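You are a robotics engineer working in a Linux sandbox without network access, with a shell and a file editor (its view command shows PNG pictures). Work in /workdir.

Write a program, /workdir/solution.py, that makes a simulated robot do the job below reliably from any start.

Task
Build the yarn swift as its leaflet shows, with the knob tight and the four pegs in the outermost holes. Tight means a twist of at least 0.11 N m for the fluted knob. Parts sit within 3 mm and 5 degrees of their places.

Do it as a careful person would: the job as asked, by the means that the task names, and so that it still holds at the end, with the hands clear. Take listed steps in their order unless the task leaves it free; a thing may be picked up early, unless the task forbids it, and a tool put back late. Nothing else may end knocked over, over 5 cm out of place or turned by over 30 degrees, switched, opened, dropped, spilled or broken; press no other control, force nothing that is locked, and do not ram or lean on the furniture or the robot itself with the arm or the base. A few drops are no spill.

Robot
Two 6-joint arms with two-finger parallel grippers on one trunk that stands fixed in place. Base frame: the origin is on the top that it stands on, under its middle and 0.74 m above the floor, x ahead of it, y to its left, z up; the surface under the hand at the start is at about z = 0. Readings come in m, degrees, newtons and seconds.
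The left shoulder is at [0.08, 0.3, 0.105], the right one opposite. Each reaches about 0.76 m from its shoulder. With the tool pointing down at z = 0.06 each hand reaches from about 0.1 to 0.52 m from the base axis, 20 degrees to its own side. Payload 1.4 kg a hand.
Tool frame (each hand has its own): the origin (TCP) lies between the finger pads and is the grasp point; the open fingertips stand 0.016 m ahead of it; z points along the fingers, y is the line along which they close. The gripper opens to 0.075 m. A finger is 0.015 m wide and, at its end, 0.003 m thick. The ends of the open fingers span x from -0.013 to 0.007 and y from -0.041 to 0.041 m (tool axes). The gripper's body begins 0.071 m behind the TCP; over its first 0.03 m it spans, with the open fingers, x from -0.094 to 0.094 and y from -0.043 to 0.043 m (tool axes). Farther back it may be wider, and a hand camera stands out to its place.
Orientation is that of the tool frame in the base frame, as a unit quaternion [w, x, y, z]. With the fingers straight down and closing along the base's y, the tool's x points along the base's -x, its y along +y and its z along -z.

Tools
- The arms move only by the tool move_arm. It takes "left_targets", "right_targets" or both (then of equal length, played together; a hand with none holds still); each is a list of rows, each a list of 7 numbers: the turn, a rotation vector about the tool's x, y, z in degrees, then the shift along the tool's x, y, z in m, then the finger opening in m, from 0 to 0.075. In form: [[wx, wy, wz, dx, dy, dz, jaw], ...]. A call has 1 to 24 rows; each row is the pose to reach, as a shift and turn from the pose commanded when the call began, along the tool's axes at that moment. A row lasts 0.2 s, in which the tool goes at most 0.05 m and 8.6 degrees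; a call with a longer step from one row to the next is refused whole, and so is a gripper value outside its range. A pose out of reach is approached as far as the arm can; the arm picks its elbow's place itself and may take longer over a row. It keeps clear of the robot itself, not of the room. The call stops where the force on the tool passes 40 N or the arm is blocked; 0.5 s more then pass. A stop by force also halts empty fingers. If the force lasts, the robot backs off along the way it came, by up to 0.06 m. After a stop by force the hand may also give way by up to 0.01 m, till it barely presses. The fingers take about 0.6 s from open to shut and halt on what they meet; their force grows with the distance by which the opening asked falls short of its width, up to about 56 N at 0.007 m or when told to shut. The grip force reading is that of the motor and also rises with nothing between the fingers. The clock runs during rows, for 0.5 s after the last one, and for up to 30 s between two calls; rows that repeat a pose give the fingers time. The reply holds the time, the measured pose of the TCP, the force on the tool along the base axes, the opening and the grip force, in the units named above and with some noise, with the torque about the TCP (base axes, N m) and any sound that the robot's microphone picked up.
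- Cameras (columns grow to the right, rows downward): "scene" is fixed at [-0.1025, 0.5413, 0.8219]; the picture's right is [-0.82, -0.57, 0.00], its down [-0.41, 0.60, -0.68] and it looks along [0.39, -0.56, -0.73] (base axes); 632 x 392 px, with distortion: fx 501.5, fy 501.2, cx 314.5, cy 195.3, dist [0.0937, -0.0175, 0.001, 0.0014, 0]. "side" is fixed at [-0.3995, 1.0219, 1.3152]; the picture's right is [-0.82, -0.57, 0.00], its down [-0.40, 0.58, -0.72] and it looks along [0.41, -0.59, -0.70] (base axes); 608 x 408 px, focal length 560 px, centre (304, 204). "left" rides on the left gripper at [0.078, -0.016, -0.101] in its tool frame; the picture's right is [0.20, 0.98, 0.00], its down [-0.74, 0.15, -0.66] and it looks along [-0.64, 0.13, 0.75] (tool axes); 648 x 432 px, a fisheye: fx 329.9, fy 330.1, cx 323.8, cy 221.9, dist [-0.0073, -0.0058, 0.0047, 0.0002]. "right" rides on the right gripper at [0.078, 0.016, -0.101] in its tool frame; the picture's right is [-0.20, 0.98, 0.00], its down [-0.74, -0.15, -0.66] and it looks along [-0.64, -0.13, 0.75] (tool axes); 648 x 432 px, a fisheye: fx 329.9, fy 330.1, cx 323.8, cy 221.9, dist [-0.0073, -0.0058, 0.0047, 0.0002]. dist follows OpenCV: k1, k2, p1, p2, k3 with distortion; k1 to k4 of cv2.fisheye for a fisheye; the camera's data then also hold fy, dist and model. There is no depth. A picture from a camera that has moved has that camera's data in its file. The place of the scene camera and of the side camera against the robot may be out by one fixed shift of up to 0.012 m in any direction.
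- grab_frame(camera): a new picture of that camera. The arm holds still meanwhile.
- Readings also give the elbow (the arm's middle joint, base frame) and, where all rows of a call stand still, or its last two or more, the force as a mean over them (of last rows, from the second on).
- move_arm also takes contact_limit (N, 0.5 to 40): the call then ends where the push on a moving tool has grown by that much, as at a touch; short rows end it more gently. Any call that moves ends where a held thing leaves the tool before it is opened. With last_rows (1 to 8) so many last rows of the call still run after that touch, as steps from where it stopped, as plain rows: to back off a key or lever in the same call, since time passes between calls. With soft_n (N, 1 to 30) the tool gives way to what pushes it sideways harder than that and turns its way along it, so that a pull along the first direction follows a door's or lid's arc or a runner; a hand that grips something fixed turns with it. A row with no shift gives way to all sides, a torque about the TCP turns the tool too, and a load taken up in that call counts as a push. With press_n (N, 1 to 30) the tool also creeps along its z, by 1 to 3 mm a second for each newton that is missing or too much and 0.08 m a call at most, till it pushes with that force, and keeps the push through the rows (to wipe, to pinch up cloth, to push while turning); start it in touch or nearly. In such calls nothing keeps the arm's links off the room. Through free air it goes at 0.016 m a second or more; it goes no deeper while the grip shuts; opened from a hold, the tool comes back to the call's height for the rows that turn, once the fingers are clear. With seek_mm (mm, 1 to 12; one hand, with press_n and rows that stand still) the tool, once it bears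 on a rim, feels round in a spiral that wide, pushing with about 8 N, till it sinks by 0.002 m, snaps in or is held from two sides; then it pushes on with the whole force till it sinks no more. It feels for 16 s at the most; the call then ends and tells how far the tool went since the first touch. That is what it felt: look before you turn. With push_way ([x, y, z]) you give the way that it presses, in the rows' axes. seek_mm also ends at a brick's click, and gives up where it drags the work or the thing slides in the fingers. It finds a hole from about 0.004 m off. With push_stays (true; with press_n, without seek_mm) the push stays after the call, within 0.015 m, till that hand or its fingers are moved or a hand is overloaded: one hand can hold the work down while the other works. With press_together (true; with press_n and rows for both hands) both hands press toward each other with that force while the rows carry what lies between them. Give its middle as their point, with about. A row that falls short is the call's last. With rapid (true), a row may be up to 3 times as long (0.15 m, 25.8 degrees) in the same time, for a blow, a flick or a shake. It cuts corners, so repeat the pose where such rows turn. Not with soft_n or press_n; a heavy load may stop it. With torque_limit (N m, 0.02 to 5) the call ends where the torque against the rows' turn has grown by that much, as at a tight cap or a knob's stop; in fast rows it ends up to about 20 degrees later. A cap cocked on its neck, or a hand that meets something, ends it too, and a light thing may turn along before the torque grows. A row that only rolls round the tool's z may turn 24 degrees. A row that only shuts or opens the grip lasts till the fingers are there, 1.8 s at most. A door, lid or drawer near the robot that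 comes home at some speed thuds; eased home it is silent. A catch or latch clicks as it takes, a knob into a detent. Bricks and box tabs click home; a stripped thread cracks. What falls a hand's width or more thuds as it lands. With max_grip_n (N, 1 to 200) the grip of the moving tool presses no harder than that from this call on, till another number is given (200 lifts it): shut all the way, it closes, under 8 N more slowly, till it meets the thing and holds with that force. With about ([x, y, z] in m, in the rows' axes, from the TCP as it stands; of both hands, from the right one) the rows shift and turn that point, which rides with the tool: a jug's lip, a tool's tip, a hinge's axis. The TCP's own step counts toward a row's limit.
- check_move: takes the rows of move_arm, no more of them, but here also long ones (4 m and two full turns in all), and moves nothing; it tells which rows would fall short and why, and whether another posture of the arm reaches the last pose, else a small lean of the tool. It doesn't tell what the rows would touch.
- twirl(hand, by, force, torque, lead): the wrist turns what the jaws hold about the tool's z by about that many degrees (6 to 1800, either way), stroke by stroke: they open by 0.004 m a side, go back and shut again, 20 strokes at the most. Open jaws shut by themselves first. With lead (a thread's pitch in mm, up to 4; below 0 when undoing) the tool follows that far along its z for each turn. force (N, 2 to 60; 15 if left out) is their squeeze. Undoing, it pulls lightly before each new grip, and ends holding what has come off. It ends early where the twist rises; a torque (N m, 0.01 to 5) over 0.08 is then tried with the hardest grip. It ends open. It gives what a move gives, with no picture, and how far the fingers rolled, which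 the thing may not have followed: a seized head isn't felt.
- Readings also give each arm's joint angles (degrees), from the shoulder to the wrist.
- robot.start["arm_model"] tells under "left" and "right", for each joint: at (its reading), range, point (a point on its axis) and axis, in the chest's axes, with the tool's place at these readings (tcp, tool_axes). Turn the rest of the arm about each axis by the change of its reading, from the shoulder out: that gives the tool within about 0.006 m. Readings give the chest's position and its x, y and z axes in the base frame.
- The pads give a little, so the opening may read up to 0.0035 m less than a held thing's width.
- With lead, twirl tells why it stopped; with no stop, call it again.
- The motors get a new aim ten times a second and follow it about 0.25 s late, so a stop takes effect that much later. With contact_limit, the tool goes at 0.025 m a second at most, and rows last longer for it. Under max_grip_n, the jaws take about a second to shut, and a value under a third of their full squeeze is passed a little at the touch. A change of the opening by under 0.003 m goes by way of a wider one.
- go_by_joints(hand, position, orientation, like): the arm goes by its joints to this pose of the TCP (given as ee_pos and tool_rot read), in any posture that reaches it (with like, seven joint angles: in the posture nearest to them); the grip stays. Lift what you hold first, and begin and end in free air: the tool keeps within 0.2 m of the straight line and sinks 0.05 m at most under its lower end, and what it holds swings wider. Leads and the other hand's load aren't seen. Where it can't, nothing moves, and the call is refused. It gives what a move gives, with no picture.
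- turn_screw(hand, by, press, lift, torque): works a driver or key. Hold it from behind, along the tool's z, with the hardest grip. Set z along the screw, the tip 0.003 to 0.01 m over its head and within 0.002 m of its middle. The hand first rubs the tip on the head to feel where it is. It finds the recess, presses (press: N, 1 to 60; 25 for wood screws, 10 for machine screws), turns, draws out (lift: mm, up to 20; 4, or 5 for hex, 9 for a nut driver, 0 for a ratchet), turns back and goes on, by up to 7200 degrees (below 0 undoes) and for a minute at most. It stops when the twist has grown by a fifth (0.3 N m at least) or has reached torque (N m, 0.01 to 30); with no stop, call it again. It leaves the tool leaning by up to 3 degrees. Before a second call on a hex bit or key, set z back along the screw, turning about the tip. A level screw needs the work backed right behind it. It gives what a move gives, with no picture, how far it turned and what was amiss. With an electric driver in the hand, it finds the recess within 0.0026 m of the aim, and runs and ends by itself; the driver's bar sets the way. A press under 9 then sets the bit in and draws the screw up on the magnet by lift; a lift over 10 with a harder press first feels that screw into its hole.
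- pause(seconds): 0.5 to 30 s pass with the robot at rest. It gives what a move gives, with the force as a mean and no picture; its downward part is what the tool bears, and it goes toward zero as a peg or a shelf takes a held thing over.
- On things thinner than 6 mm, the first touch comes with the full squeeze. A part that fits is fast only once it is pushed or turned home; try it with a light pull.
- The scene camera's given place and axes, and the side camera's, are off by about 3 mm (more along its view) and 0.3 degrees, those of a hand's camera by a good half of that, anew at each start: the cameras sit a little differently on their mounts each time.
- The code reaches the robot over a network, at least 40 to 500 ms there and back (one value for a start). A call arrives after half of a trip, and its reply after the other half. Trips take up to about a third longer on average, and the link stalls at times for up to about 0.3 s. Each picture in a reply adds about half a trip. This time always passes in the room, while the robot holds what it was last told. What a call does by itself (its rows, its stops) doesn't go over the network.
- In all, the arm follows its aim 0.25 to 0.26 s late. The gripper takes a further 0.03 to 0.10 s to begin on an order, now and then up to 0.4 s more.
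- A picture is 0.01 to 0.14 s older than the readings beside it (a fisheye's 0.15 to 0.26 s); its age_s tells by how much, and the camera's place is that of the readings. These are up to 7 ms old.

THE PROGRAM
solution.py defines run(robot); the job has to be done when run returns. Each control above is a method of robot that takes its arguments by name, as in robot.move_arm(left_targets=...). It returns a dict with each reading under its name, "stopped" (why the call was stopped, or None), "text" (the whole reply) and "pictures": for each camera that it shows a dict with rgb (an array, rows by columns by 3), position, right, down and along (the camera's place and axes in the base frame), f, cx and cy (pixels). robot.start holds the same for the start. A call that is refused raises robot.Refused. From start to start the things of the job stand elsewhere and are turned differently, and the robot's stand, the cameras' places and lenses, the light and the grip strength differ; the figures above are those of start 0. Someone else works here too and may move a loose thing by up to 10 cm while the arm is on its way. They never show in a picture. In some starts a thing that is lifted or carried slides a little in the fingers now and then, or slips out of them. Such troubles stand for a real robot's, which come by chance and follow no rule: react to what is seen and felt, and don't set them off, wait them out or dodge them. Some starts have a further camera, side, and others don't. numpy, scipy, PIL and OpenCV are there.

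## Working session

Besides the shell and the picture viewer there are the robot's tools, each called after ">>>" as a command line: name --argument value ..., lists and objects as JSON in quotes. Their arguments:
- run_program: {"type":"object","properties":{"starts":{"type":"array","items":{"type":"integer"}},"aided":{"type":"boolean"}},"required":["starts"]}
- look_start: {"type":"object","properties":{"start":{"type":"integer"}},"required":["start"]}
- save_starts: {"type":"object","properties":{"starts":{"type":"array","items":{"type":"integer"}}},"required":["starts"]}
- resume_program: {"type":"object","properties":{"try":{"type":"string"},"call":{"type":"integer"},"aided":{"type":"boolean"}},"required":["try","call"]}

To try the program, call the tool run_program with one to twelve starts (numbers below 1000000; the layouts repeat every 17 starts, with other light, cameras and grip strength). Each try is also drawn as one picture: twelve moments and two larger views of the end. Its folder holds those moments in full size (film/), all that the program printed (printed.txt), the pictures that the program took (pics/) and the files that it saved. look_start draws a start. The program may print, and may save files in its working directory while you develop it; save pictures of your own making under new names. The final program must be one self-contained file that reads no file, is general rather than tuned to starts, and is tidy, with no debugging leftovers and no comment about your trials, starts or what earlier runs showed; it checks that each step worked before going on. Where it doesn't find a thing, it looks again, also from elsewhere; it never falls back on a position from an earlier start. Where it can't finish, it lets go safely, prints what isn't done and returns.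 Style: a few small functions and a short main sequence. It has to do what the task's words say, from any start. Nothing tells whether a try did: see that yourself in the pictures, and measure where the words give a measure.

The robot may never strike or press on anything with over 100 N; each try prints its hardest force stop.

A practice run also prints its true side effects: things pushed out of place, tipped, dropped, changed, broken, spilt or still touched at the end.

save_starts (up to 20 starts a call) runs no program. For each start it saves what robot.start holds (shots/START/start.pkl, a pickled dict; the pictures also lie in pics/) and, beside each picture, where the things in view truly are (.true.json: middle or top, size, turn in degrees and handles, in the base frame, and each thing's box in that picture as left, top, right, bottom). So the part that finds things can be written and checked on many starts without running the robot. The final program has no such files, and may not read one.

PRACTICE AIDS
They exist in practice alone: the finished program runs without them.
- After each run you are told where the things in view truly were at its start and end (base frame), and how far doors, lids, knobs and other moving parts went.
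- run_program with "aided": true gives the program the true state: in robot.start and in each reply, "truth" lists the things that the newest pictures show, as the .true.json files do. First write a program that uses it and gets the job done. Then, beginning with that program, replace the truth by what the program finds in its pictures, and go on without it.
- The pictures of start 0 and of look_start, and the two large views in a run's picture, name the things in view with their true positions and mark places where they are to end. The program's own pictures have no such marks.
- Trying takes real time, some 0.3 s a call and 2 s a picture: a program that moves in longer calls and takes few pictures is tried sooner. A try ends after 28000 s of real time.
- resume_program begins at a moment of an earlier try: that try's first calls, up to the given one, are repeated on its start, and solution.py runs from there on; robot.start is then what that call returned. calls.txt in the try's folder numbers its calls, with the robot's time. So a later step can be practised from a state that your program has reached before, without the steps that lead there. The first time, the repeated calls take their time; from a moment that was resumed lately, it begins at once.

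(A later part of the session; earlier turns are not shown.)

```bash
cd /workdir/dev; cat src/50_plan*.py
```

```text
# ---------------------------------------------------------------- free space and paths

FINGER_BALLS = np.array([[0, 1, 9, 6], [-3, 3, -2, 9], [-8, 6, -17, 13], [-8, 10, -38, 16],
                         [-30, 10, -36, 16], [-10, 12, -60, 18], [-42, 12, -58, 18]]) / 1000
HAND_BALLS = np.array([[x, y, -74, 24] for x in (-10, -44, -74) for y in (-22, 22)]
                      + [[-44, 0, -112, 40], [-44, 0, -160, 45], [35, 0, -112, 22]]) / 1000
LINK_BALLS = {1: np.array([[0, 0, z, 42] for z in (80, 140, 200, 264)]) / 1000,
              2: np.array([[x, 0, 60, 45] for x in (60, 120, 180, 245)]) / 1000,
              3: np.array([[40, 0, -20, 45], [66, 0, -74, 45]]) / 1000}
TRUNK = [drum(None, 0.06, 0, 0.045), drum(None, 0.03, 0, 1)]
ARM_BASE = [Solid(None, 0.08, 0.2, 0.034, 0.058, 0.005),
            drum(None, 0.035, 0.04, 0.1), drum(None, 0.066, 0.065, 0.145, 0.04)]
FEASIBLE, SNUG, ROOMY, AMPLE, ARMS_APART = 0.003, 0.006, 0.02, 0.025, 0.045
METRES_PER_DEGREE = 0.002


def balls_of(part):
    """Balls that fill a part, as rows of centre and radius."""
    if part.kind == "peg":
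        return np.array([[0, 0, z, 0.008] for z in np.linspace(0.008, 0.115, 7)])
    _, width, height = part.solids[0].half
    if part.is_long:
        return np.array([[x, y, height, height] for x in np.linspace(-0.21, 0.21, 22) for y in (-0.007, 0.007)])
    return np.array([[x, y, 0.01, 0.01] for radius in np.arange(width - 0.01, 0, -0.03)
                     for x, y, _ in ring(radius, 4 + int(radius / 0.004))])


def moved(poses, balls):
    centres = apply(poses, balls[:, :3])
    return np.concatenate([centres, np.broadcast_to(balls[:, 3:], centres.shape[:-1] + (1,))], -1)


def robot_balls(arm, tools, jaw):
    """The balls of the hand and those of the other links, for these poses of the tool."""
    fingers = FINGER_BALLS + [0, jaw / 2, 0, 0]
    hand = np.vstack([fingers, fingers * [1, -1, 1, 1], HAND_BALLS, [*origin(arm.mount), 0.028]])
    links = link_poses(arm.readings_at(tools) + arm.errors())
    return moved(tools, hand), np.concatenate([moved(arm.base.pose @ links[k], balls)
                                               for k, balls in LINK_BALLS.items()], -2)


def gaps(these, those):
    """The least distance between two sets of balls."""
    squares = ((these[..., :, None, :3] - those[..., None, :, :3]) ** 2).sum(-1)
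    return (np.sqrt(squares) - these[..., :, None, 3] - those[..., None, :, 3]).min((-1, -2))


class Space:
    """What one arm has to keep clear of: all that rises above the floor, but for the skipped parts."""

    def __init__(self, world, arm, skip=(), floor=-1.0):
        self.arm, self.room, self.floor = arm, world.room, floor
        solids = [(shift(), solid) for solid in TRUNK]
        solids += [(laid_flat(each.base.pose), solid) for each in world.arms for solid in ARM_BASE]
        solids += [(part.pose, solid) for part in world.known() for solid in part.solids
                   if not any(part.rides_on(other) for other in skip)]
        self.solids = []
        for pose, solid in solids:
            middle, half = apply(pose, [solid.middle])[0], abs(pose[:3, :3]) @ solid.half
            if middle[Z] + half[Z] > floor:
                self.solids.append((inv(pose), solid, middle - half, middle + half))
        other = next(other for other in world.arms if other is not arm)
        self.other = np.vstack(robot_balls(other, tool_at(other, other.park), 0.06))

    def clearance(self, balls, apart=0.0):
        """The least distance of each set of balls from all obstacles, up to what is ample. The other arm
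        is to be kept this much farther off."""
        flat = balls.reshape(-1, 4)
        centres, radii = flat[:, :3], flat[:, 3]
        nearest = self.room.distance(centres) if self.room else np.ones(len(flat))
        if self.floor < 0:
            nearest = np.minimum(nearest, centres[:, Z])
        reach, height = radii + AMPLE, centres[:, Z] - radii - AMPLE
        for seen, solid, low, high in self.solids:
            near = np.flatnonzero(height < high[Z])
            outside = np.maximum(low[:2] - centres[near, :2], centres[near, :2] - high[:2]).max(1)
            near = near[outside < reach[near]]
            nearest[near] = np.minimum(nearest[near], solid.distance(apply(seen, centres[near])))
        low, high = self.other[:, :3].min(0) - 0.045 - apart, self.other[:, :3].max(0) + 0.045 + apart
        near = np.flatnonzero(((centres > low - reach[:, None]) & (centres < high + reach[:, None])).all(1))
        nearest[near] = np.minimum(nearest[near], gaps(flat[near, None] * [1, 1, 1, 0], self.other) - apart)
        return np.minimum((nearest - radii).reshape(balls.shape[:-1]).min(-1), AMPLE)

    def margin(self, tools, jaw, load=None):
        """How far these tool poses are from a joint's limit or from touching something.
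        The load is given as balls."""
        joints = self.arm.readings_at(tools)
        spare = np.nan_to_num(np.minimum(joints - JOINT_LOW, JOINT_HIGH - joints).min(-1), nan=-60)
        margin = (spare - 1) * METRES_PER_DEGREE
        reached = spare > -5
        hand, links = robot_balls(self.arm, tools[reached], jaw)
        free = np.minimum(self.clearance(np.concatenate([hand, links[:, 2:]], 1), ARMS_APART),
                          gaps(hand[:, -1:], links[:, :3]))
        if load is not None:
            load = np.broadcast_to(load, tools.shape[:-2] + load.shape[-2:])[reached]
            free = np.min([free, self.clearance(load), gaps(load, links[:, :4])], 0)
        margin[reached] = np.minimum(margin[reached], free)
        return margin


def posture_of(arm, tool):
    """Bearing, distance and height of the tool from the shoulder, and its heading, tilt and lean."""
    x, y, _ = origin(tool) - origin(arm.stand)
    heading, pitch, lean = Rotation.from_matrix((tool @ DOWN)[:3, :3]).as_euler("ZYX", degrees=True)
    bearing = angle_of(y, x)
    return np.array([bearing, np.hypot(x, y), origin(tool)[Z], wrap(heading - bearing), -pitch, lean])


def tool_at(arm, postures):
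    bearing, distance, height, heading, tilt, lean = np.moveaxis(np.asarray(postures, float), -1, 0)
    return (shift(*origin(arm.stand)[:2]) @ turn(Z, bearing) @ shift(distance, 0, height)
            @ turn(Z, heading) @ turn(Y, -tilt) @ turn(X, lean) @ DOWN)


POSTURE_METRES = np.array([0.006, 1, 1, 0.003, 0.003, 0.003])


def between(corners, count):
    """Postures along the straight pieces from corner to corner."""
    share = np.arange(1, count + 1)[:, None] / count
    pieces = corners[..., :-1, None, :] * (1 - share) + corners[..., 1:, None, :] * share
    return pieces.reshape(corners.shape[:-2] + (-1, 6))


def distances(these, those):
    return cdist(these * POSTURE_METRES, those * POSTURE_METRES)


def tips_of(paths):
    return np.array([path[-1] for path in paths])


def length_of(corners):
    return norm(np.diff(corners, axis=0) * POSTURE_METRES, axis=1).sum()


class Passage:
    """The search for a free path between two poses: a tree grows from each end till the two meet."""

    def __init__(self, space, start, goal, jaw, load):
        self.space, self.jaw, self.load = space, jaw, load
        self.ends = np.array([posture_of(space.arm, start), posture_of(space.arm, goal)])
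        self.at_ends, self.random = self.margin(self.ends), np.random.default_rng(0)

    def margin(self, postures):
        tools = tool_at(self.space.arm, postures)
        return self.space.margin(tools, self.jaw, None if self.load is None else moved(tools, self.load))

    def advance(self, starts, goals, wanted, longest=9.0):
        """How far each straight piece keeps the wanted margin, as a share. Near a cramped end less is wanted."""
        lengths = norm((goals - starts) * POSTURE_METRES, axis=1)
        counts = np.int32(lengths / 0.012) + 1
        piece, step = np.nonzero(np.arange(counts.max()) < np.minimum(counts, longest / 0.012)[:, None])
        shares = (step + 1) / counts[piece]
        postures = starts[piece] + shares[:, None] * (goals - starts)[piece]
        allowed = (self.at_ends - 0.002 + 0.1 * distances(postures, self.ends)).min(1)
        blocked = self.margin(postures) < np.minimum(allowed, wanted)
        reached = np.minimum(longest / 0.012 // 1 / counts, 1)
        np.minimum.at(reached, piece[blocked], (step / counts[piece])[blocked])
        return reached

    def grow(self, tree, aims, wanted, longest):
        """Extends a tree, a list of paths from its end, toward the aims. Gives the new paths."""
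        tips = tips_of(tree)
        nearest = distances(aims, tips).argmin(1)
        shares = self.advance(tips[nearest], aims, wanted, longest)
        paths = [tree[k] + [aim + (1 - share) * (tips[k] - aim)] for k, aim, share in zip(nearest, aims, shares)]
        tree += [path for path, share in zip(paths, shares) if share > 0]
        return paths, shares

    def frontier(self, tree, other, wanted):
        """Aims around a tree that are free, lie on new ground and lead toward the other tree."""
        low = [self.ends[:, 0].min() - 40, 0.1, 0.05, -120, -10, -20]
        high = [self.ends[:, 0].max() + 40, 0.55, 0.34, 120, 45, 20]
        aims = self.random.normal(self.random.choice(tips_of(tree), 300), 0.05 / POSTURE_METRES).clip(low, high)
        promise = distances(aims, tips_of(tree)).min(1) - 0.3 * distances(aims, tips_of(other)).min(1)
        return aims[np.argsort(10 * np.maximum(wanted - self.margin(aims), 0) - promise)[:30]]

    def search(self, wanted, rounds):
        trees = [[[end]] for end in self.ends]
        for k in range(rounds):
            tree, other = trees[k % 2], trees[1 - k % 2]
            paths, _ = self.grow(tree, self.frontier(tree, other, wanted), wanted, 0.15)
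            links, shares = self.grow(other, tips_of(paths), wanted, 0.6)
            found = [np.array(path + link[-2::-1]) for path, link, share in zip(paths, links, shares) if share == 1]
            if found:
                return min(found, key=length_of)[::1 - 2 * (k % 2)]

    def shorten(self, corners, wanted):
        for _ in range(5):
            path = np.vstack([corners[:1], between(corners, 4)])
            first, last = np.sort(self.random.integers(len(path), size=(2, 30)), 0)
            free = self.advance(path[first], path[last], wanted) == 1
            kept = np.arange(len(path)) % 4 == 0
            cuts = [np.vstack([path[:i][kept[:i]], path[[i, j]], path[j + 1:][kept[j + 1:]]])
                    for i, j in zip(first[free], last[free])]
            corners = min([corners] + cuts, key=lambda cut: length_of(cut) + 0.01 * len(cut))
        return corners


def plan_path(space, start, goal, jaw, load=None):
    """The corners of a free path and its margin, as roomy as one is found; None if there is none."""
    passage = Passage(space, start, goal, jaw, load)
    if passage.advance(passage.ends[:1], passage.ends[1:], ROOMY) == 1:
        return passage.ends[1:], ROOMY
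    for wanted, rounds in ((ROOMY, 16), (0.013, 40), (0.007, 120)):
        corners = passage.search(wanted, rounds)
        if corners is not None:
            return passage.shorten(corners, wanted)[1:], wanted
    return None


# ---------------------------------------------------------------- grips and routes

class Handling:
    """How a kind of part is held: the grips on it, best first, and the turns that leave it the same."""

    def __init__(self, width, height, opening, lift,
                 offsets=(0,), tilts=(10, 20, 0, 30, -10, -20), leans=(0,), step=15):
        self.width, self.opening, self.lift = width, opening, lift
        i, j, k = np.indices((len(offsets), len(leans), len(tilts))).reshape(3, -1)
        self.grips = (shift(np.take(offsets, i), 0, height) @ turn(Y, -np.take(tilts, k))
                      @ turn(X, np.take(leans, j)) @ DOWN)
        self.dislike = 0.001 * (2 * i + 5 * (j > 0) + k)
        self.turns = turn(Z, np.arange(0, 360, step))

    def fits(self, width):
        return -0.005 < width - self.width < 0.0025


BAR = Handling(BAR_WIDTH, 0.018, 0.06, 0.05, (0.032, -0.034, -0.048), (10, 0, 20, -10, 30, -20), step=180)
HANDLING = {"lower arm": BAR, "upper arm": BAR,
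            "foot": Handling(0.01, 0.074, 0.04, 0.04, tilts=(10, 20, 0, 30)),
            "spacer": Handling(0.0476, 0.018, 0.074, 0.05),
            "washer": Handling(0.0372, 0.0175, 0.064, 0.05),
            "knob": Handling(0.036, 0.02, 0.062, 0.05),
            "peg": Handling(0.0208, 0.115, 0.042, 0.035, tilts=(20, 15, 25, 10, 30))}
BAR_ANYWHERE = Handling(BAR_WIDTH, 0.018, 0.06, 0.05, (0.06, -0.06, 0.1, -0.1, 0.15, -0.15), step=180)
SLIDING = {"lower arm": BAR_ANYWHERE, "upper arm": BAR_ANYWHERE,
           "spacer": Handling(0.0476, 0.025, 0.068, 0.035, tilts=(10, -15, 30), leans=(0, 14, -14), step=6),
           "washer": Handling(0.0372, 0.0185, 0.058, 0.035, tilts=(10, -15, 30), leans=(0, 6, -6), step=6),
           "knob": Handling(0.036, 0.028, 0.056, 0.035, tilts=(10, -15, 30), leans=(0, 20, -20), step=6)}
BOLT_END = Handling(0.008, 0.095, 0.04, 0.03, tilts=(10, 0, 20))
TIGHT_KNOB = Handling(0.036, 0.0975, 0.062, 0.04, tilts=(10, 0, 20))
STACK = {"spacer": 0.026, "lower arm": 0.048, "upper arm": 0.048, "washer": 0.068, "knob": 0.085}


class Seat:
    """A place for a part: its pose in a parent, and how high above it the part begins to slide in."""

    def __init__(self, parent, offset, entry):
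        self.parent, self.offset, self.entry = parent, offset, entry
        self.hover = max(entry + 0.016, 0.032)

    @property
    def pose(self):
        return self.parent.pose @ self.offset

    def moved(self, step):
        return Seat(self.parent, self.offset @ step, self.entry)


def seat_of(part):
    return Seat(part.parent, part.offset, HANDLING[part.kind].lift - 0.016)


def table_seat(world, pose):
    return Seat(world.table, pose, 0.024)


def bolt_seat(world, part, heading=0.0):
    """The place of a part on the bolt. The upper arm lies across the lower one."""
    height = STACK[part.kind]
    if part is world.upper:
        return Seat(world.lower, turn(Z, 90), BOLT_TOP - height)
    return Seat(world.foot, shift(z=height) @ turn(Z, heading - heading_of(world.foot.pose)), BOLT_TOP - height)


def hole_seats(world, places):
    return [Seat(bar, shift(x, 0, 0.005), 0.015) for bar in (world.lower, world.upper) for x in places]


def pegs_to_do(world):
    """The pegs that are not yet in an outermost hole, and the holes that are left."""
    holes = hole_seats(world, BAR_HOLES[:2])
    inside = np.array([[norm(origin(peg.pose - hole.pose)) < 0.005 for hole in holes] for peg in world.pegs])
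    return list(compress(world.pegs, ~inside.any(1))), list(compress(holes, ~inside.any(0)))


def sight_line(eyes, targets):
    """Points on the way from the camera to a small part, as balls."""
    shares = np.linspace(0.1, 0.9, 9)[:, None]
    points = shares * eyes[..., None, :] + (1 - shares) * targets[..., None, :]
    return np.concatenate([points, np.zeros(points.shape[:-1] + (1,))], -1)


def rate(world, arm, part, seats, loaded, grips):
    """Margins for taking a part from seats or, if loaded, for putting it there; by seat, grip and turn."""
    handling, bulky = HANDLING[part.kind], part.kind != "peg"
    poses = np.array([seat.pose for seat in seats])[:, None, None] @ handling.turns
    skip = [part, world.foot] if bulky and seats[0].parent.rides_on(world.foot) else [part]
    space, margin = Space(world, arm, skip, floor=origin(poses)[..., Z].min() + 0.003), ROOMY
    for rise in (seats[0].hover, 0):
        tools = shift(z=rise) @ poses @ grips[:, None]
        load = moved(shift(z=rise) @ poses, balls_of(part)) if bulky and (loaded or rise) else None
        margin = np.minimum(margin, space.margin(tools, handling.opening, load))
        if rise and bulky and not (loaded or part.is_long):
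            margin = np.minimum(margin, space.clearance(sight_line(origin(tools @ arm.mount), origin(poses))))
    return margin - 0.001 * (np.nan_to_num(arm.readings_at(tools)[..., 5]) / 90) ** 2


def rate_both(world, part, seats, loaded):
    """The margins with the best turn, by arm, seat and grip."""
    grips = HANDLING[part.kind].grips
    return np.array([rate(world, arm, part, seats, loaded, grips).max(2) for arm in world.arms])


def swing_of(arm, tools):
    """The heading of the tool, counted on as the arm has to turn it."""
    x, y, _ = np.moveaxis(origin(tools) - origin(arm.stand), -1, 0)
    return angle_of(y, x) + wrap(angle_of(-tools[..., X, Y], tools[..., Y, Y]) - angle_of(y, x))


class Moves:
    """All ways to take a part to some seats, laid out by arm, seat, grip, turn in taking and turn in putting."""

    def __init__(self, world, part, seats):
        self.world, self.part, self.seats, self.handling = world, part, seats, HANDLING[part.kind]
        self.arms = [arm for arm in world.arms if part.parent is arm.tool]
        if self.arms:
            self.grips, self.turns, self.least = inv(part.offset)[None], np.eye(4)[None], 0
            self.taking = np.full((1, 1, 1, 1, 1), ROOMY)
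        else:
            self.arms, self.least = world.arms, FEASIBLE
            self.grips, self.turns = self.handling.grips, self.handling.turns
            self.taking = self.rate([seat_of(part)], False)[..., None]
        self.putting = self.rate(seats, True)[:, :, :, None]
        starts = part.pose @ self.turns @ self.grips[:, None]
        self.ends = np.array([seat.pose for seat in seats])[:, None, None] @ self.handling.turns @ self.grips[:, None]
        self.swing = np.array([swing_of(arm, self.ends)[:, :, None] - swing_of(arm, starts)[..., None]
                               for arm in self.arms])
        self.margin = np.minimum(self.taking, self.putting)
        if self.handling is BAR:
            self.margin = np.minimum(self.margin, ROOMY * ramp(abs(self.swing), 220, 100))

    def rate(self, seats, loaded):
        return np.array([rate(self.world, arm, self.part, seats, loaded, self.grips) for arm in self.arms])

    def roominess(self, taken_early=-1.0):
        """The best margin. A way with a stop in between is never roomy, least of all for a long part."""
        taking = max(self.taking.max(), taken_early)
        return max(self.margin.max(), min(taking, self.putting.max(), FEASIBLE if self.handling is BAR else SNUG))

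    def best(self, onward, failures):
        """The roomiest move that has a free path, as arm, grip, seat and turn there. After a failure
        some chance makes for another choice."""
        margin = np.minimum(self.margin, np.reshape(onward, (-1, 1, 1, 1)))
        score = margin + 0.1 * (self.taking + self.putting) - 5e-6 * abs(self.swing)
        score -= self.handling.dislike[:len(self.grips), None, None]
        chances = map(np.random.default_rng(failures).random, score.shape)
        score += 0.001 * min(failures, 3) * sum(np.meshgrid(*chances, indexing="ij", sparse=True))
        score[margin < self.least] = -1
        for _ in range(4):
            a, s, g, t, u = best = np.unravel_index(np.argmax(score), score.shape)
            grip, seat = self.turns[t] @ self.grips[g], self.seats[s]
            if score[best] > -1 and self.has_path(self.arms[a], grip, shift(z=seat.hover) @ self.ends[s, g, u]):
                return self.arms[a], grip, seat, self.handling.turns[u] @ inv(self.turns[t])
            score[a][abs(self.swing[a] - self.swing[best]) < 45] = -1

    def has_path(self, arm, grip, goal):
        start = shift(z=self.handling.lift * (self.part.parent is not arm.tool)) @ self.part.pose @ grip
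        load = moved(inv(grip), balls_of(self.part))
        return plan_path(Space(self.world, arm, [self.part]), start, goal, self.handling.width, load) is not None


def stopovers(world, part):
    """Free places where a part can be put down on the way, to be taken anew or by the other hand."""
    if part.kind == "peg":
        seats = hole_seats(world, BAR_HOLES[2:])
        seats += [Seat(world.block, shift(x, 0, 0.009), 0.015) for x in BLOCK_HOLES]
        return [seat for seat in seats
                if all(norm(origin(seat.pose) - origin(peg.pose)) > 0.02 for peg in world.pegs if peg is not part)]
    yaws = np.arange(0, 180, 15) if HANDLING[part.kind] is BAR else [0]
    poses = (shift(*np.mgrid[0.2:0.45:0.04, -0.4:0.41:0.04])[:, :, None] @ turn(Z, yaws)).reshape(-1, 4, 4)
    clear = room_for(world, part, poses)
    poses = np.random.default_rng(0).permutation(poses[clear >= min(ROOMY, clear.max())])[:80]
    return [table_seat(world, pose) for pose in poses]


def onward_margins(world, part, stops, goals):
    """The margin for taking a part from each stop straight to one of the goals."""
    putting = rate_both(world, part, goals, True).max(1, keepdims=True)
    return np.minimum(rate_both(world, part, stops, False), putting).max((0, 2))


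def plan_move(world, part, goals, failures):
    """The next move of a part: to a goal, or else to a stopover."""
    move = goals and Moves(world, part, goals).best(ROOMY, failures)
    if not move and (stops := stopovers(world, part)):
        move = Moves(world, part, stops).best(onward_margins(world, part, stops, goals) if goals else ROOMY, failures)
    if not move:
        raise Trouble(f"no hand can bring the {part.kind} to its place")
    return move


def slides(start, ends):
    """Poses along the straight ways on the table from one pose to others, by share of the way and by end."""
    shares = np.linspace(0, 1, 9)[:, None]
    steps = shift(*np.moveaxis(shares[..., None] * origin(ends - start), -1, 0))
    return steps @ start @ turn(Z, shares * wrap(heading_of(ends) - heading_of(start)))


def room_for(world, part, poses):
    """The clearance that a thing, with all that is on it, has in these poses."""
    balls = np.vstack([moved(inv(part.pose) @ rider.pose, balls_of(rider)) for rider in world.riders(part)])
    return Space(world, world.arms[0], [part], floor=0.003).clearance(moved(poses, balls))


def plan_drag(world, part, end):
    """The margin, arm, handling and grip for sliding a part, or the foot with the arms on it, to a pose.
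    After a setback some chance makes for another grip."""
    handling = SLIDING.get(part.kind, TIGHT_KNOB if world.knob.rides_on(part) else BOLT_END)
    way = slides(part.pose, end[None])
    tools = np.vstack([shift(z=handling.lift) @ way[[0, -1]], way])[:, None] @ handling.turns[:, None] @ handling.grips
    margins = np.array([Space(world, arm, [part], floor=0.003).margin(tools, handling.opening).min(0)
                        for arm in world.arms])
    chance = 0.004 * min(world.setbacks, 2) * np.random.default_rng(world.setbacks).random(margins.shape)
    score = np.minimum(margins, ROOMY) - (margins < 0) - handling.dislike + chance
    a, t, g = best = np.unravel_index(np.argmax(score), margins.shape)
    margin = min(margins[best], room_for(world, part, way[2:]).min())
    return margin, world.arms[a], handling, handling.turns[t] @ handling.grips[g]


def ease_of_lifting(world, part, poses):
    return rate_both(world, part, [table_seat(world, pose) for pose in poses], False).max((0, 2))


def choose_pull(world, part):
    """A pose nearby to which a part can be slid, and from which it is easy to lift; None if there is none."""
    x, y, yaw = np.random.default_rng(0).normal(size=(3, 1000))
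    ends = part.pose @ shift(0.05 * x, 0.04 * y) @ turn(Z, 10 * yaw * part.is_long)
    cost = 0.001 * norm([x, y, yaw], axis=0)
    room = np.minimum(room_for(world, part, slides(part.pose, ends)[2::2]).min(0) + SNUG,
                      room_for(world, part, shift(z=0.035) @ ends))
    tried = np.argsort(cost - np.minimum(room, ROOMY))[:40]
    sliding = np.array([plan_drag(world, part, end)[0] for end in ends[tried]])
    lifting = ease_of_lifting(world, part, ends[tried])
    margins = np.where(sliding < 0, -1, np.minimum(sliding + SNUG, lifting))
    return ends[tried[np.argmax(margins + 0.3 * lifting - cost[tried])]] if margins.max() > SNUG else None


def unease(margins):
    return (1 - np.minimum(margins, ROOMY) / ROOMY) ** 3


def stands_at(world, site):
    """Whether the foot need not be moved for this site. Its heading counts once the lower arm is on it."""
    step = to_twist(inv(world.foot.pose) @ site)
    return norm(step[:2]) < 0.01 and (abs(step[5]) < 2 or not world.lower.rides_on(world.foot))


def pretend_stacked(world, part, site):
    if not part.rides_on(world.foot):
        seat = bolt_seat(world, part, heading_of(site))
        part.parent, part.offset = seat.parent, seat.offset


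def site_unease(world, site):
    """How cramped the steps that are left will be, if the foot has this pose and the lower arm is laid along it."""
    saved, foot, margins = world.belief.save(), world.foot, []
    if not stands_at(world, site):
        margins.append(plan_drag(world, foot, site)[0] if world.lower.rides_on(foot)
                       else Moves(world, foot, [table_seat(world, site)]).roominess())
        if margins[0] < FEASIBLE:
            return np.inf
    loose = [part for part in (world.lower, world.upper, world.washer, world.knob) if not part.rides_on(foot)]
    early = [-1 if part.is_long else ease_of_lifting(world, part, part.pose[None])[0] for part in loose]
    foot.offset = site
    for part, margin in zip(loose, early):
        margins.append(Moves(world, part, [bolt_seat(world, part, heading_of(site))]).roominess(margin))
        pretend_stacked(world, part, site)
    direct, putting = rate_pegs(world, *pegs_to_do(world))
    margins = np.r_[margins, np.maximum(np.sort(direct, axis=0)[-2:][0], np.minimum(putting, SNUG))]
    world.belief.restore(saved)
    return unease(margins).sum() + 2 * (margins < FEASIBLE).sum()


def better_places(world, part, site):
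    """Places to which a small part should go before the cross shuts it in; none if it may stay."""
    saved, goals = world.belief.save(), [bolt_seat(world, part)]
    world.foot.offset = site
    for bar in (world.lower, world.upper):
        pretend_stacked(world, bar, site)
    shut_in = ease_of_lifting(world, part, part.pose[None])[0] < SNUG
    stops = stopovers(world, part) if shut_in else []
    margins = onward_margins(world, part, stops, goals) if stops else np.zeros(1)
    world.belief.restore(saved)
    return list(compress(stops, margins > margins.max() - 0.005))


def rate_pegs(world, pegs, holes):
    """The margins for taking each peg straight to each hole, and those for each hole as such."""
    taking = np.hstack([rate_both(world, peg, [seat_of(peg)], False) for peg in pegs])
    putting = rate_both(world, pegs[0], holes, True)
    return np.minimum(taking[:, :, None], putting[:, None]).max((0, 3)), putting.max((0, 2))


def guess_unease(world, sites):
    """A quick measure of how cramped the cross is on these sites, and how far from the shoulders."""
    spin = heading_of(world.lower.offset) * world.lower.rides_on(world.foot)
    sites = sites @ turn(Z, spin)
    cross = np.vstack(moved(shift(z=0.048) @ turn(Z, [0, 90]), balls_of(world.lower)))[::3]
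    balls = moved(sites, np.vstack([cross, balls_of(world.foot)[:21]]))
    room = Space(world, world.arms[0], [world.foot], floor=0.003).clearance(balls)
    for part in (world.washer, world.knob):
        if not part.rides_on(world.foot):
            room = np.minimum(room, norm(balls[..., :2] - origin(part.pose)[:2], axis=-1).min(-1) - 0.025)
    points = apply(sites, [[0, 0, 0], [0.2, 0, 0], [-0.2, 0, 0], [0, 0.2, 0], [0, -0.2, 0]])
    reach = np.min([norm(points[..., :2] - origin(arm.stand)[:2], axis=-1) for arm in world.arms], 0)
    return unease(room) + unease([0.45, 0.505, 0.505, 0.505, 0.505] - reach).sum(-1)


def choose_site(world):
    """The pose of the foot in which the cross fits in and all can be reached. The foot stays where it is
    if that leaves enough room. Held by the knob, it is only turned clockwise."""
    steps, turns = np.mgrid[-10:11, -10:11].reshape(2, -1).T * 0.015, np.arange(-90, 90, 5)
    sites = shift(*steps.T)[:, None] @ laid_flat(world.foot.pose) @ turn(Z, turns)
    way = norm(steps, axis=1)[:, None]
    cost = np.tile(0.15 * (way > 0) + 2 * way + 0.1 * (way > 0.046), len(turns))
    if world.lower.rides_on(world.foot):
        cost = 0.6 * (way + abs(turns) > 0) + 2 * way + 0.002 * abs(turns)
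        cost[:, turns > 0] += 100 * world.knob.rides_on(world.foot)
    guess, best = np.tile(guess_unease(world, sites[:, :18]), 2) + cost, (np.inf, world.foot.pose)
    for _ in range(60):
        k, h = np.unravel_index(np.argmin(guess), guess.shape)
        if best[0] < guess[k, h] + 0.05:
            break
        best = min(best, (site_unease(world, sites[k, h]) + cost[k, h], sites[k, h]), key=itemgetter(0))
        guess[np.ix_(norm(steps - steps[k], axis=1) < 0.025, abs(wrap(2 * (turns - turns[h]))) < 15)] += 0.05
        guess[k, h] = np.inf
    return best[1]


def choose_park(world, arm):
    """A posture out of the way, as far to the arm's own side as there is room; at best with the elbow drawn in."""
    postures = np.array([[arm.side * bearing, 0.17, 0.2, 0, 30, 0] for bearing in range(-30, 61, 5)]
                        + [[arm.side * 60, 0.2, 0.2, 0, 25, 0], [arm.side * 60, 0.23, 0.2, 0, 20, 0]])
    margins = Space(world, arm).margin(tool_at(arm, postures), 0.06)
    return postures[np.argmax(np.minimum(margins, ROOMY) + 1e-5 * np.arange(len(margins)))]
```

```bash
cd /workdir/dev; cat src/60_motion*.py
```

```text
# ---------------------------------------------------------------- moving an arm

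SLIDES = sorted(((depth, pitch) for depth in (0, 0.003, 0.006, 0.01, -0.004) for pitch in range(-16, 17, 4)),
                key=lambda slide: np.hypot(1000 * slide[0], slide[1]))
BOB = shift(z=np.array([0.003, 0.003, 0, 0]))


class Hand:
    """Moves one arm. Goals are true poses of the tool; the commands make up for its errors and its lag."""

    def __init__(self, robot, world, arm):
        self.robot, self.world, self.arm, self.partner = robot, world, arm, None
        self.command, self.bias = arm.joints, np.zeros(6)
        self.jaw = self.width = 0.075
        self.view, self.traces, self.parked = None, [], False

    @property
    def pose(self):
        return self.arm.tool.pose

    @property
    def load(self):
        return next((part for part in self.world.parts if part.parent is self.arm.tool), None)

    def send(self, joints, **options):
        """One call with a row for each set of joint angles. Gives the reason if it ended early."""
        steps = inv(link_poses(self.command)[-1]) @ link_poses(joints)[-1]
        rows = [[*np.roll(to_twist(step), 3).tolist(), self.jaw] for step in steps]
        reply = self.robot.move_arm(**{self.arm.name + "_targets": rows}, **options)
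        self.arm.note(self.arm.read_tool(reply))
        self.width, self.parked = reply[self.arm.name + "_gripper_width"], False
        stopped = reply["stopped"] or next((key for key in reply if "out of reach" in key), "")
        self.command = self.arm.joints if stopped else joints[-1]
        return stopped

    def aims(self, tools):
        joints = self.arm.readings_at(tools) + self.bias
        if np.isnan(joints).any():
            raise Trouble(f"a pose is out of the {self.arm.name} arm's reach")
        return np.clip(joints, JOINT_LOW - 1, JOINT_HIGH + 1)

    def follow(self, tools, pace=1.0, **options):
        """Goes through poses that lie close together. Gives the reason if it ended early."""
        joints = np.vstack([self.command, self.aims(tools)])
        poses = link_poses(joints)[-1]
        steps = np.array([to_twist(step) for step in inv(poses[:-1]) @ poses[1:]])
        effort = np.maximum(norm(steps[:, :3], axis=1) / 0.035, norm(steps[:, 3:], axis=1) / 7) / pace
        gone = np.r_[0, np.cumsum(effort + 1e-9)]
        stops = np.r_[np.linspace(0, gone[-1], int(gone[-1]) + 2)[1:], gone[-1], gone[-1]]
        rows = np.stack([np.interp(stops, gone, angles) for angles in joints.T], 1)
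        for call in np.array_split(rows, (len(rows) + 23) // 24):
            if stopped := self.send(call, **options):
                return stopped

    def pass_by(self, postures, pace=1.0):
        corners = np.vstack([posture_of(self.arm, self.pose), postures])
        if stopped := self.follow(tool_at(self.arm, between(corners, 20)), pace):
            raise Trouble(f"the {self.arm.name} arm was stopped ({stopped})")

    def glide(self, goal, pace=0.4):
        self.pass_by(posture_of(self.arm, goal), pace)

    def settle(self, goal, tolerance, tip=(0, 0, 0)):
        """Goes straight to a pose and works off the lag till the tip, a point that rides with the tool, is there.
        Small bobs free the joints of their friction."""
        self.glide(goal)
        for k in range(6):
            if norm((apply(self.pose, [tip]) - apply(goal, [tip])) * [1, 1, 0.5]) < tolerance:
                break
            lag = np.clip(self.arm.readings_at(goal) - self.arm.joints, -1.5, 1.5) * (k > 0)
            self.bias = np.clip(self.bias + lag - 0.6 * np.clip(lag, -0.3, 0.3), -3, 3)
            if stopped := self.send(self.aims(BOB @ goal)):
                raise Trouble(f"the {self.arm.name} arm was stopped ({stopped})")

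    def rise(self, height):
        """Goes straight up by this much, or as far as the arm reaches."""
        tools = shift(z=np.linspace(0, height, 20)) @ self.pose
        joints = self.arm.readings_at(tools)
        reached = np.cumprod(((joints > JOINT_LOW - 1) & (joints < JOINT_HIGH + 1)).all(1)) > 0
        if reached.any():
            self.follow(tools[reached], 0.4)

    def has_room_at(self, tool):
        load = self.load and moved(tool @ self.load.offset, balls_of(self.load))
        return Space(self.world, self.arm, [self.load]).margin(tool[None], self.width, load)[0] > 0.01

    def pass_to(self, goal, jaw=None):
        """Goes to a pose by a free path."""
        part = self.load
        if part is None:
            self.jaw, self.bias = self.jaw if jaw is None else jaw, np.zeros(6)
        path = plan_path(Space(self.world, self.arm, [part]), self.pose, goal, self.width if part else self.jaw,
                         part and moved(part.offset, balls_of(part)))
        if path is None:
            raise Trouble(f"the {self.arm.name} arm finds no free path")
        corners, margin = path
        self.pass_by(corners, (0.6 if part else 1) * margin / ROOMY)

    def park(self):
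        if not self.parked:
            self.arm.park = choose_park(self.world, self.arm)
            self.pass_to(tool_at(self.arm, self.arm.park))
            self.parked = True

    def travel(self, goal, jaw=None):
        """Goes to a pose, after the other hand has made way."""
        self.partner.park()
        self.pass_to(goal, jaw)

    def set_jaw(self, jaw):
        self.jaw = jaw
        self.send(np.tile(self.command, (3, 1)))

    def snap(self):
        picture = self.robot.grab_frame(camera=self.arm.name)["pictures"][self.arm.name]
        self.view = View(self.arm, picture, self.width, self.view and self.view.table)
        return self.view

    def look(self, most_pitch=16):
        """Takes in a new picture. The part in the hand may have slid; a peg is light and does so only on the way."""
        world, before, view = self.world, self.view, self.snap()
        if part := self.load:
            part.jostle(spread(0.05, 0.03, 0.05, 0.05, 0.15, 0.05))
            if part.kind != "peg" or norm(origin(view.read_tool - before.read_tool)) > 0.02:
                slides = [shift(*-depth * self.pose[Z, :3]) @ turn(Y, pitch)
                          for depth, pitch in SLIDES if abs(pitch) <= most_pitch]
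                world.second_guess(part, view, slides, spread(1.5, 0.3, 1.5, 0.7, 2, 0.7),
                                   {"peg": 0.3, "spacer": 0.5}.get(part.kind, 0.15))
        self.traces = digest(world.belief, view, world.known(), world.known())

    def saw(self, part, least=0.45):
        """Whether the last picture showed the part where it is thought to be, as far as it was in view."""
        traces = of_part(self.traces, part)
        return support(traces)[1] < 10 or share(traces) >= least


# ---------------------------------------------------------------- looking for the parts

HOME = np.array([0, 0.17, 0.21, 0, 20, 0])
SURVEY = np.array([[-5, 0.17, 0.21, -15, 20, 0], [-30, 0.17, 0.168, 15, 3, 0], [-55, 0.17, 0.21, 15, 20, 0],
                   [-80, 0.17, 0.168, -15, 3, 0], [0, 0.17, 0.168, 15, 3, 0], [0, 0.17, 0.21, 45, 20, 0]])


def mirrored(arm, postures):
    return postures * [arm.side, 1, 1, arm.side, 1, arm.side]


def survey(world, hands):
    """Draws both hands up and in, looks over the table with each, and finds the parts and the walls."""
    for hand in hands.values():
        bearing, distance = posture_of(hand.arm, hand.pose)[:2]
        hand.jaw = 0.0
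        hand.pass_by([[bearing, distance - 0.04, 0.19, 0, 20, 0], HOME + [bearing, 0, 0, 0, 0, 0], HOME])
    views = []
    for hand in hands.values():
        for posture in mirrored(hand.arm, SURVEY):
            hand.pass_by(posture)
            views.append(hand.snap())
        hand.pass_by(HOME)
    missing = [part for part in world.parts[:7] if not world.find(part, views)]
    for part in missing:
        world.map_room(views)
        search(hand, part, views, origin(world.foot.pose))
    world.tell_arms_apart(views)
    world.map_room(views)


def viewpoints(hand, place):
    """Poses to look from: at a place from several sides, then all around. A hand that carries something
    begins with steps up and aside."""
    if hand.load:
        yield from filter(hand.has_room_at, shift(*ring(0.06, 6, 0.06)[[0, 3, 1, 4, 2, 5]].T) @ hand.pose)
    back, height, tilt = np.array([[0.1, 0.17, 12], [0, 0.13, 0], [0.05, 0.1, 0], [0.2, 0.17, 20]]).T
    for heading in posture_of(hand.arm, shift(*place))[0] + np.array([0, 75, -75, 35, -35]):
        tools = shift(*place[:2]) @ turn(Z, heading) @ shift(-back, 0, height) @ turn(Y, -tilt) @ DOWN
        yield from islice(filter(hand.has_room_at, tools), 1)
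    yield from filter(hand.has_room_at, tool_at(hand.arm, [[b, 0.25, 0.2, 0, 20, 0] for b in (0, -35, 35, -70, 70)]))


def search(hand, part, views, place):
    """Takes further pictures till the part is found."""
    both = sorted([hand, hand.partner], key=lambda each: norm(origin(each.arm.stand) - place))
    for hand in [hand] if hand.load else both:
        for tool in viewpoints(hand, place):
            hand.travel(tool)
            hand.look()
            views.append(hand.view)
            if hand.world.find(part, views):
                return
    raise Trouble(f"the {part.kind} is not to be found")


def expect_play(world, base, tilt=0.1):
    """Allows for what a thing on the table may have moved since the last look. The arms on the bolt may
    have spun, and lie level unless they are pressed."""
    base.loosen(spread(2, 2, 0, 0, 0, 1))
    for bar, height, spin in ((world.lower, STACK["lower arm"], 2), (world.upper, 0, 1)):
        if base is world.foot and bar.rides_on(base):
            level = shift(z=height) @ turn(Z, heading_of(bar.offset))
            bar.reset(bar.parent, level, spread(0.2, 0.2, 0.1, tilt, tilt, spin))


def catch_up(hand, base):
    """If the last picture does not show a thing on the table as it was, finds out where it is now."""
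    world, riders = hand.world, [trace for trace in hand.traces if trace.part.rides_on(base)]
    lost = share(riders) < 0.75 and not hand.saw(base, 0.75 if "arm" in base.kind else 0.45)
    lost = lost and not world.find(base, [hand.view])
    cross = base is world.foot and world.lower.rides_on(base)
    if lost:
        search(hand, base, [hand.view], origin(base.pose))
    if cross and not (hand.saw(world.lower) and hand.saw(world.upper)):
        spins = turn(Z, sorted(range(-180, 180, 6), key=abs))
        world.second_guess(world.lower, hand.view, spins, spread(0.3, 0.3, 0.1, 0.5, 0.5, 3))
    if lost:
        raise Trouble(f"the {base.kind} had to be looked for")


def check_hold(hand):
    """Feels and sees that the part is still in the hand. Little is seen of the black spacer over the dark foot."""
    if load := hand.load:
        if not (HANDLING[load.kind].fits(hand.width) and hand.saw(load, 0.25 if load.kind == "spacer" else 0.45)):
            raise Trouble(f"the {load.kind} does not lie well in the hand")


def watch(hand, part):
    """Looks at a part that should lie still, and at the part in the hand. Gives up the step if one is astray."""
    base, before = hand.world.base_of(part), part.pose
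    expect_play(hand.world, base)
    hand.look()
    catch_up(hand, base)
    change = to_twist(inv(before) @ part.pose)
    if norm(change[:3]) > 0.02 or abs(change[5]) > 6 and part.kind.endswith("arm"):
        raise Trouble(f"the {part.kind} is not where it was")
    check_hold(hand)
```

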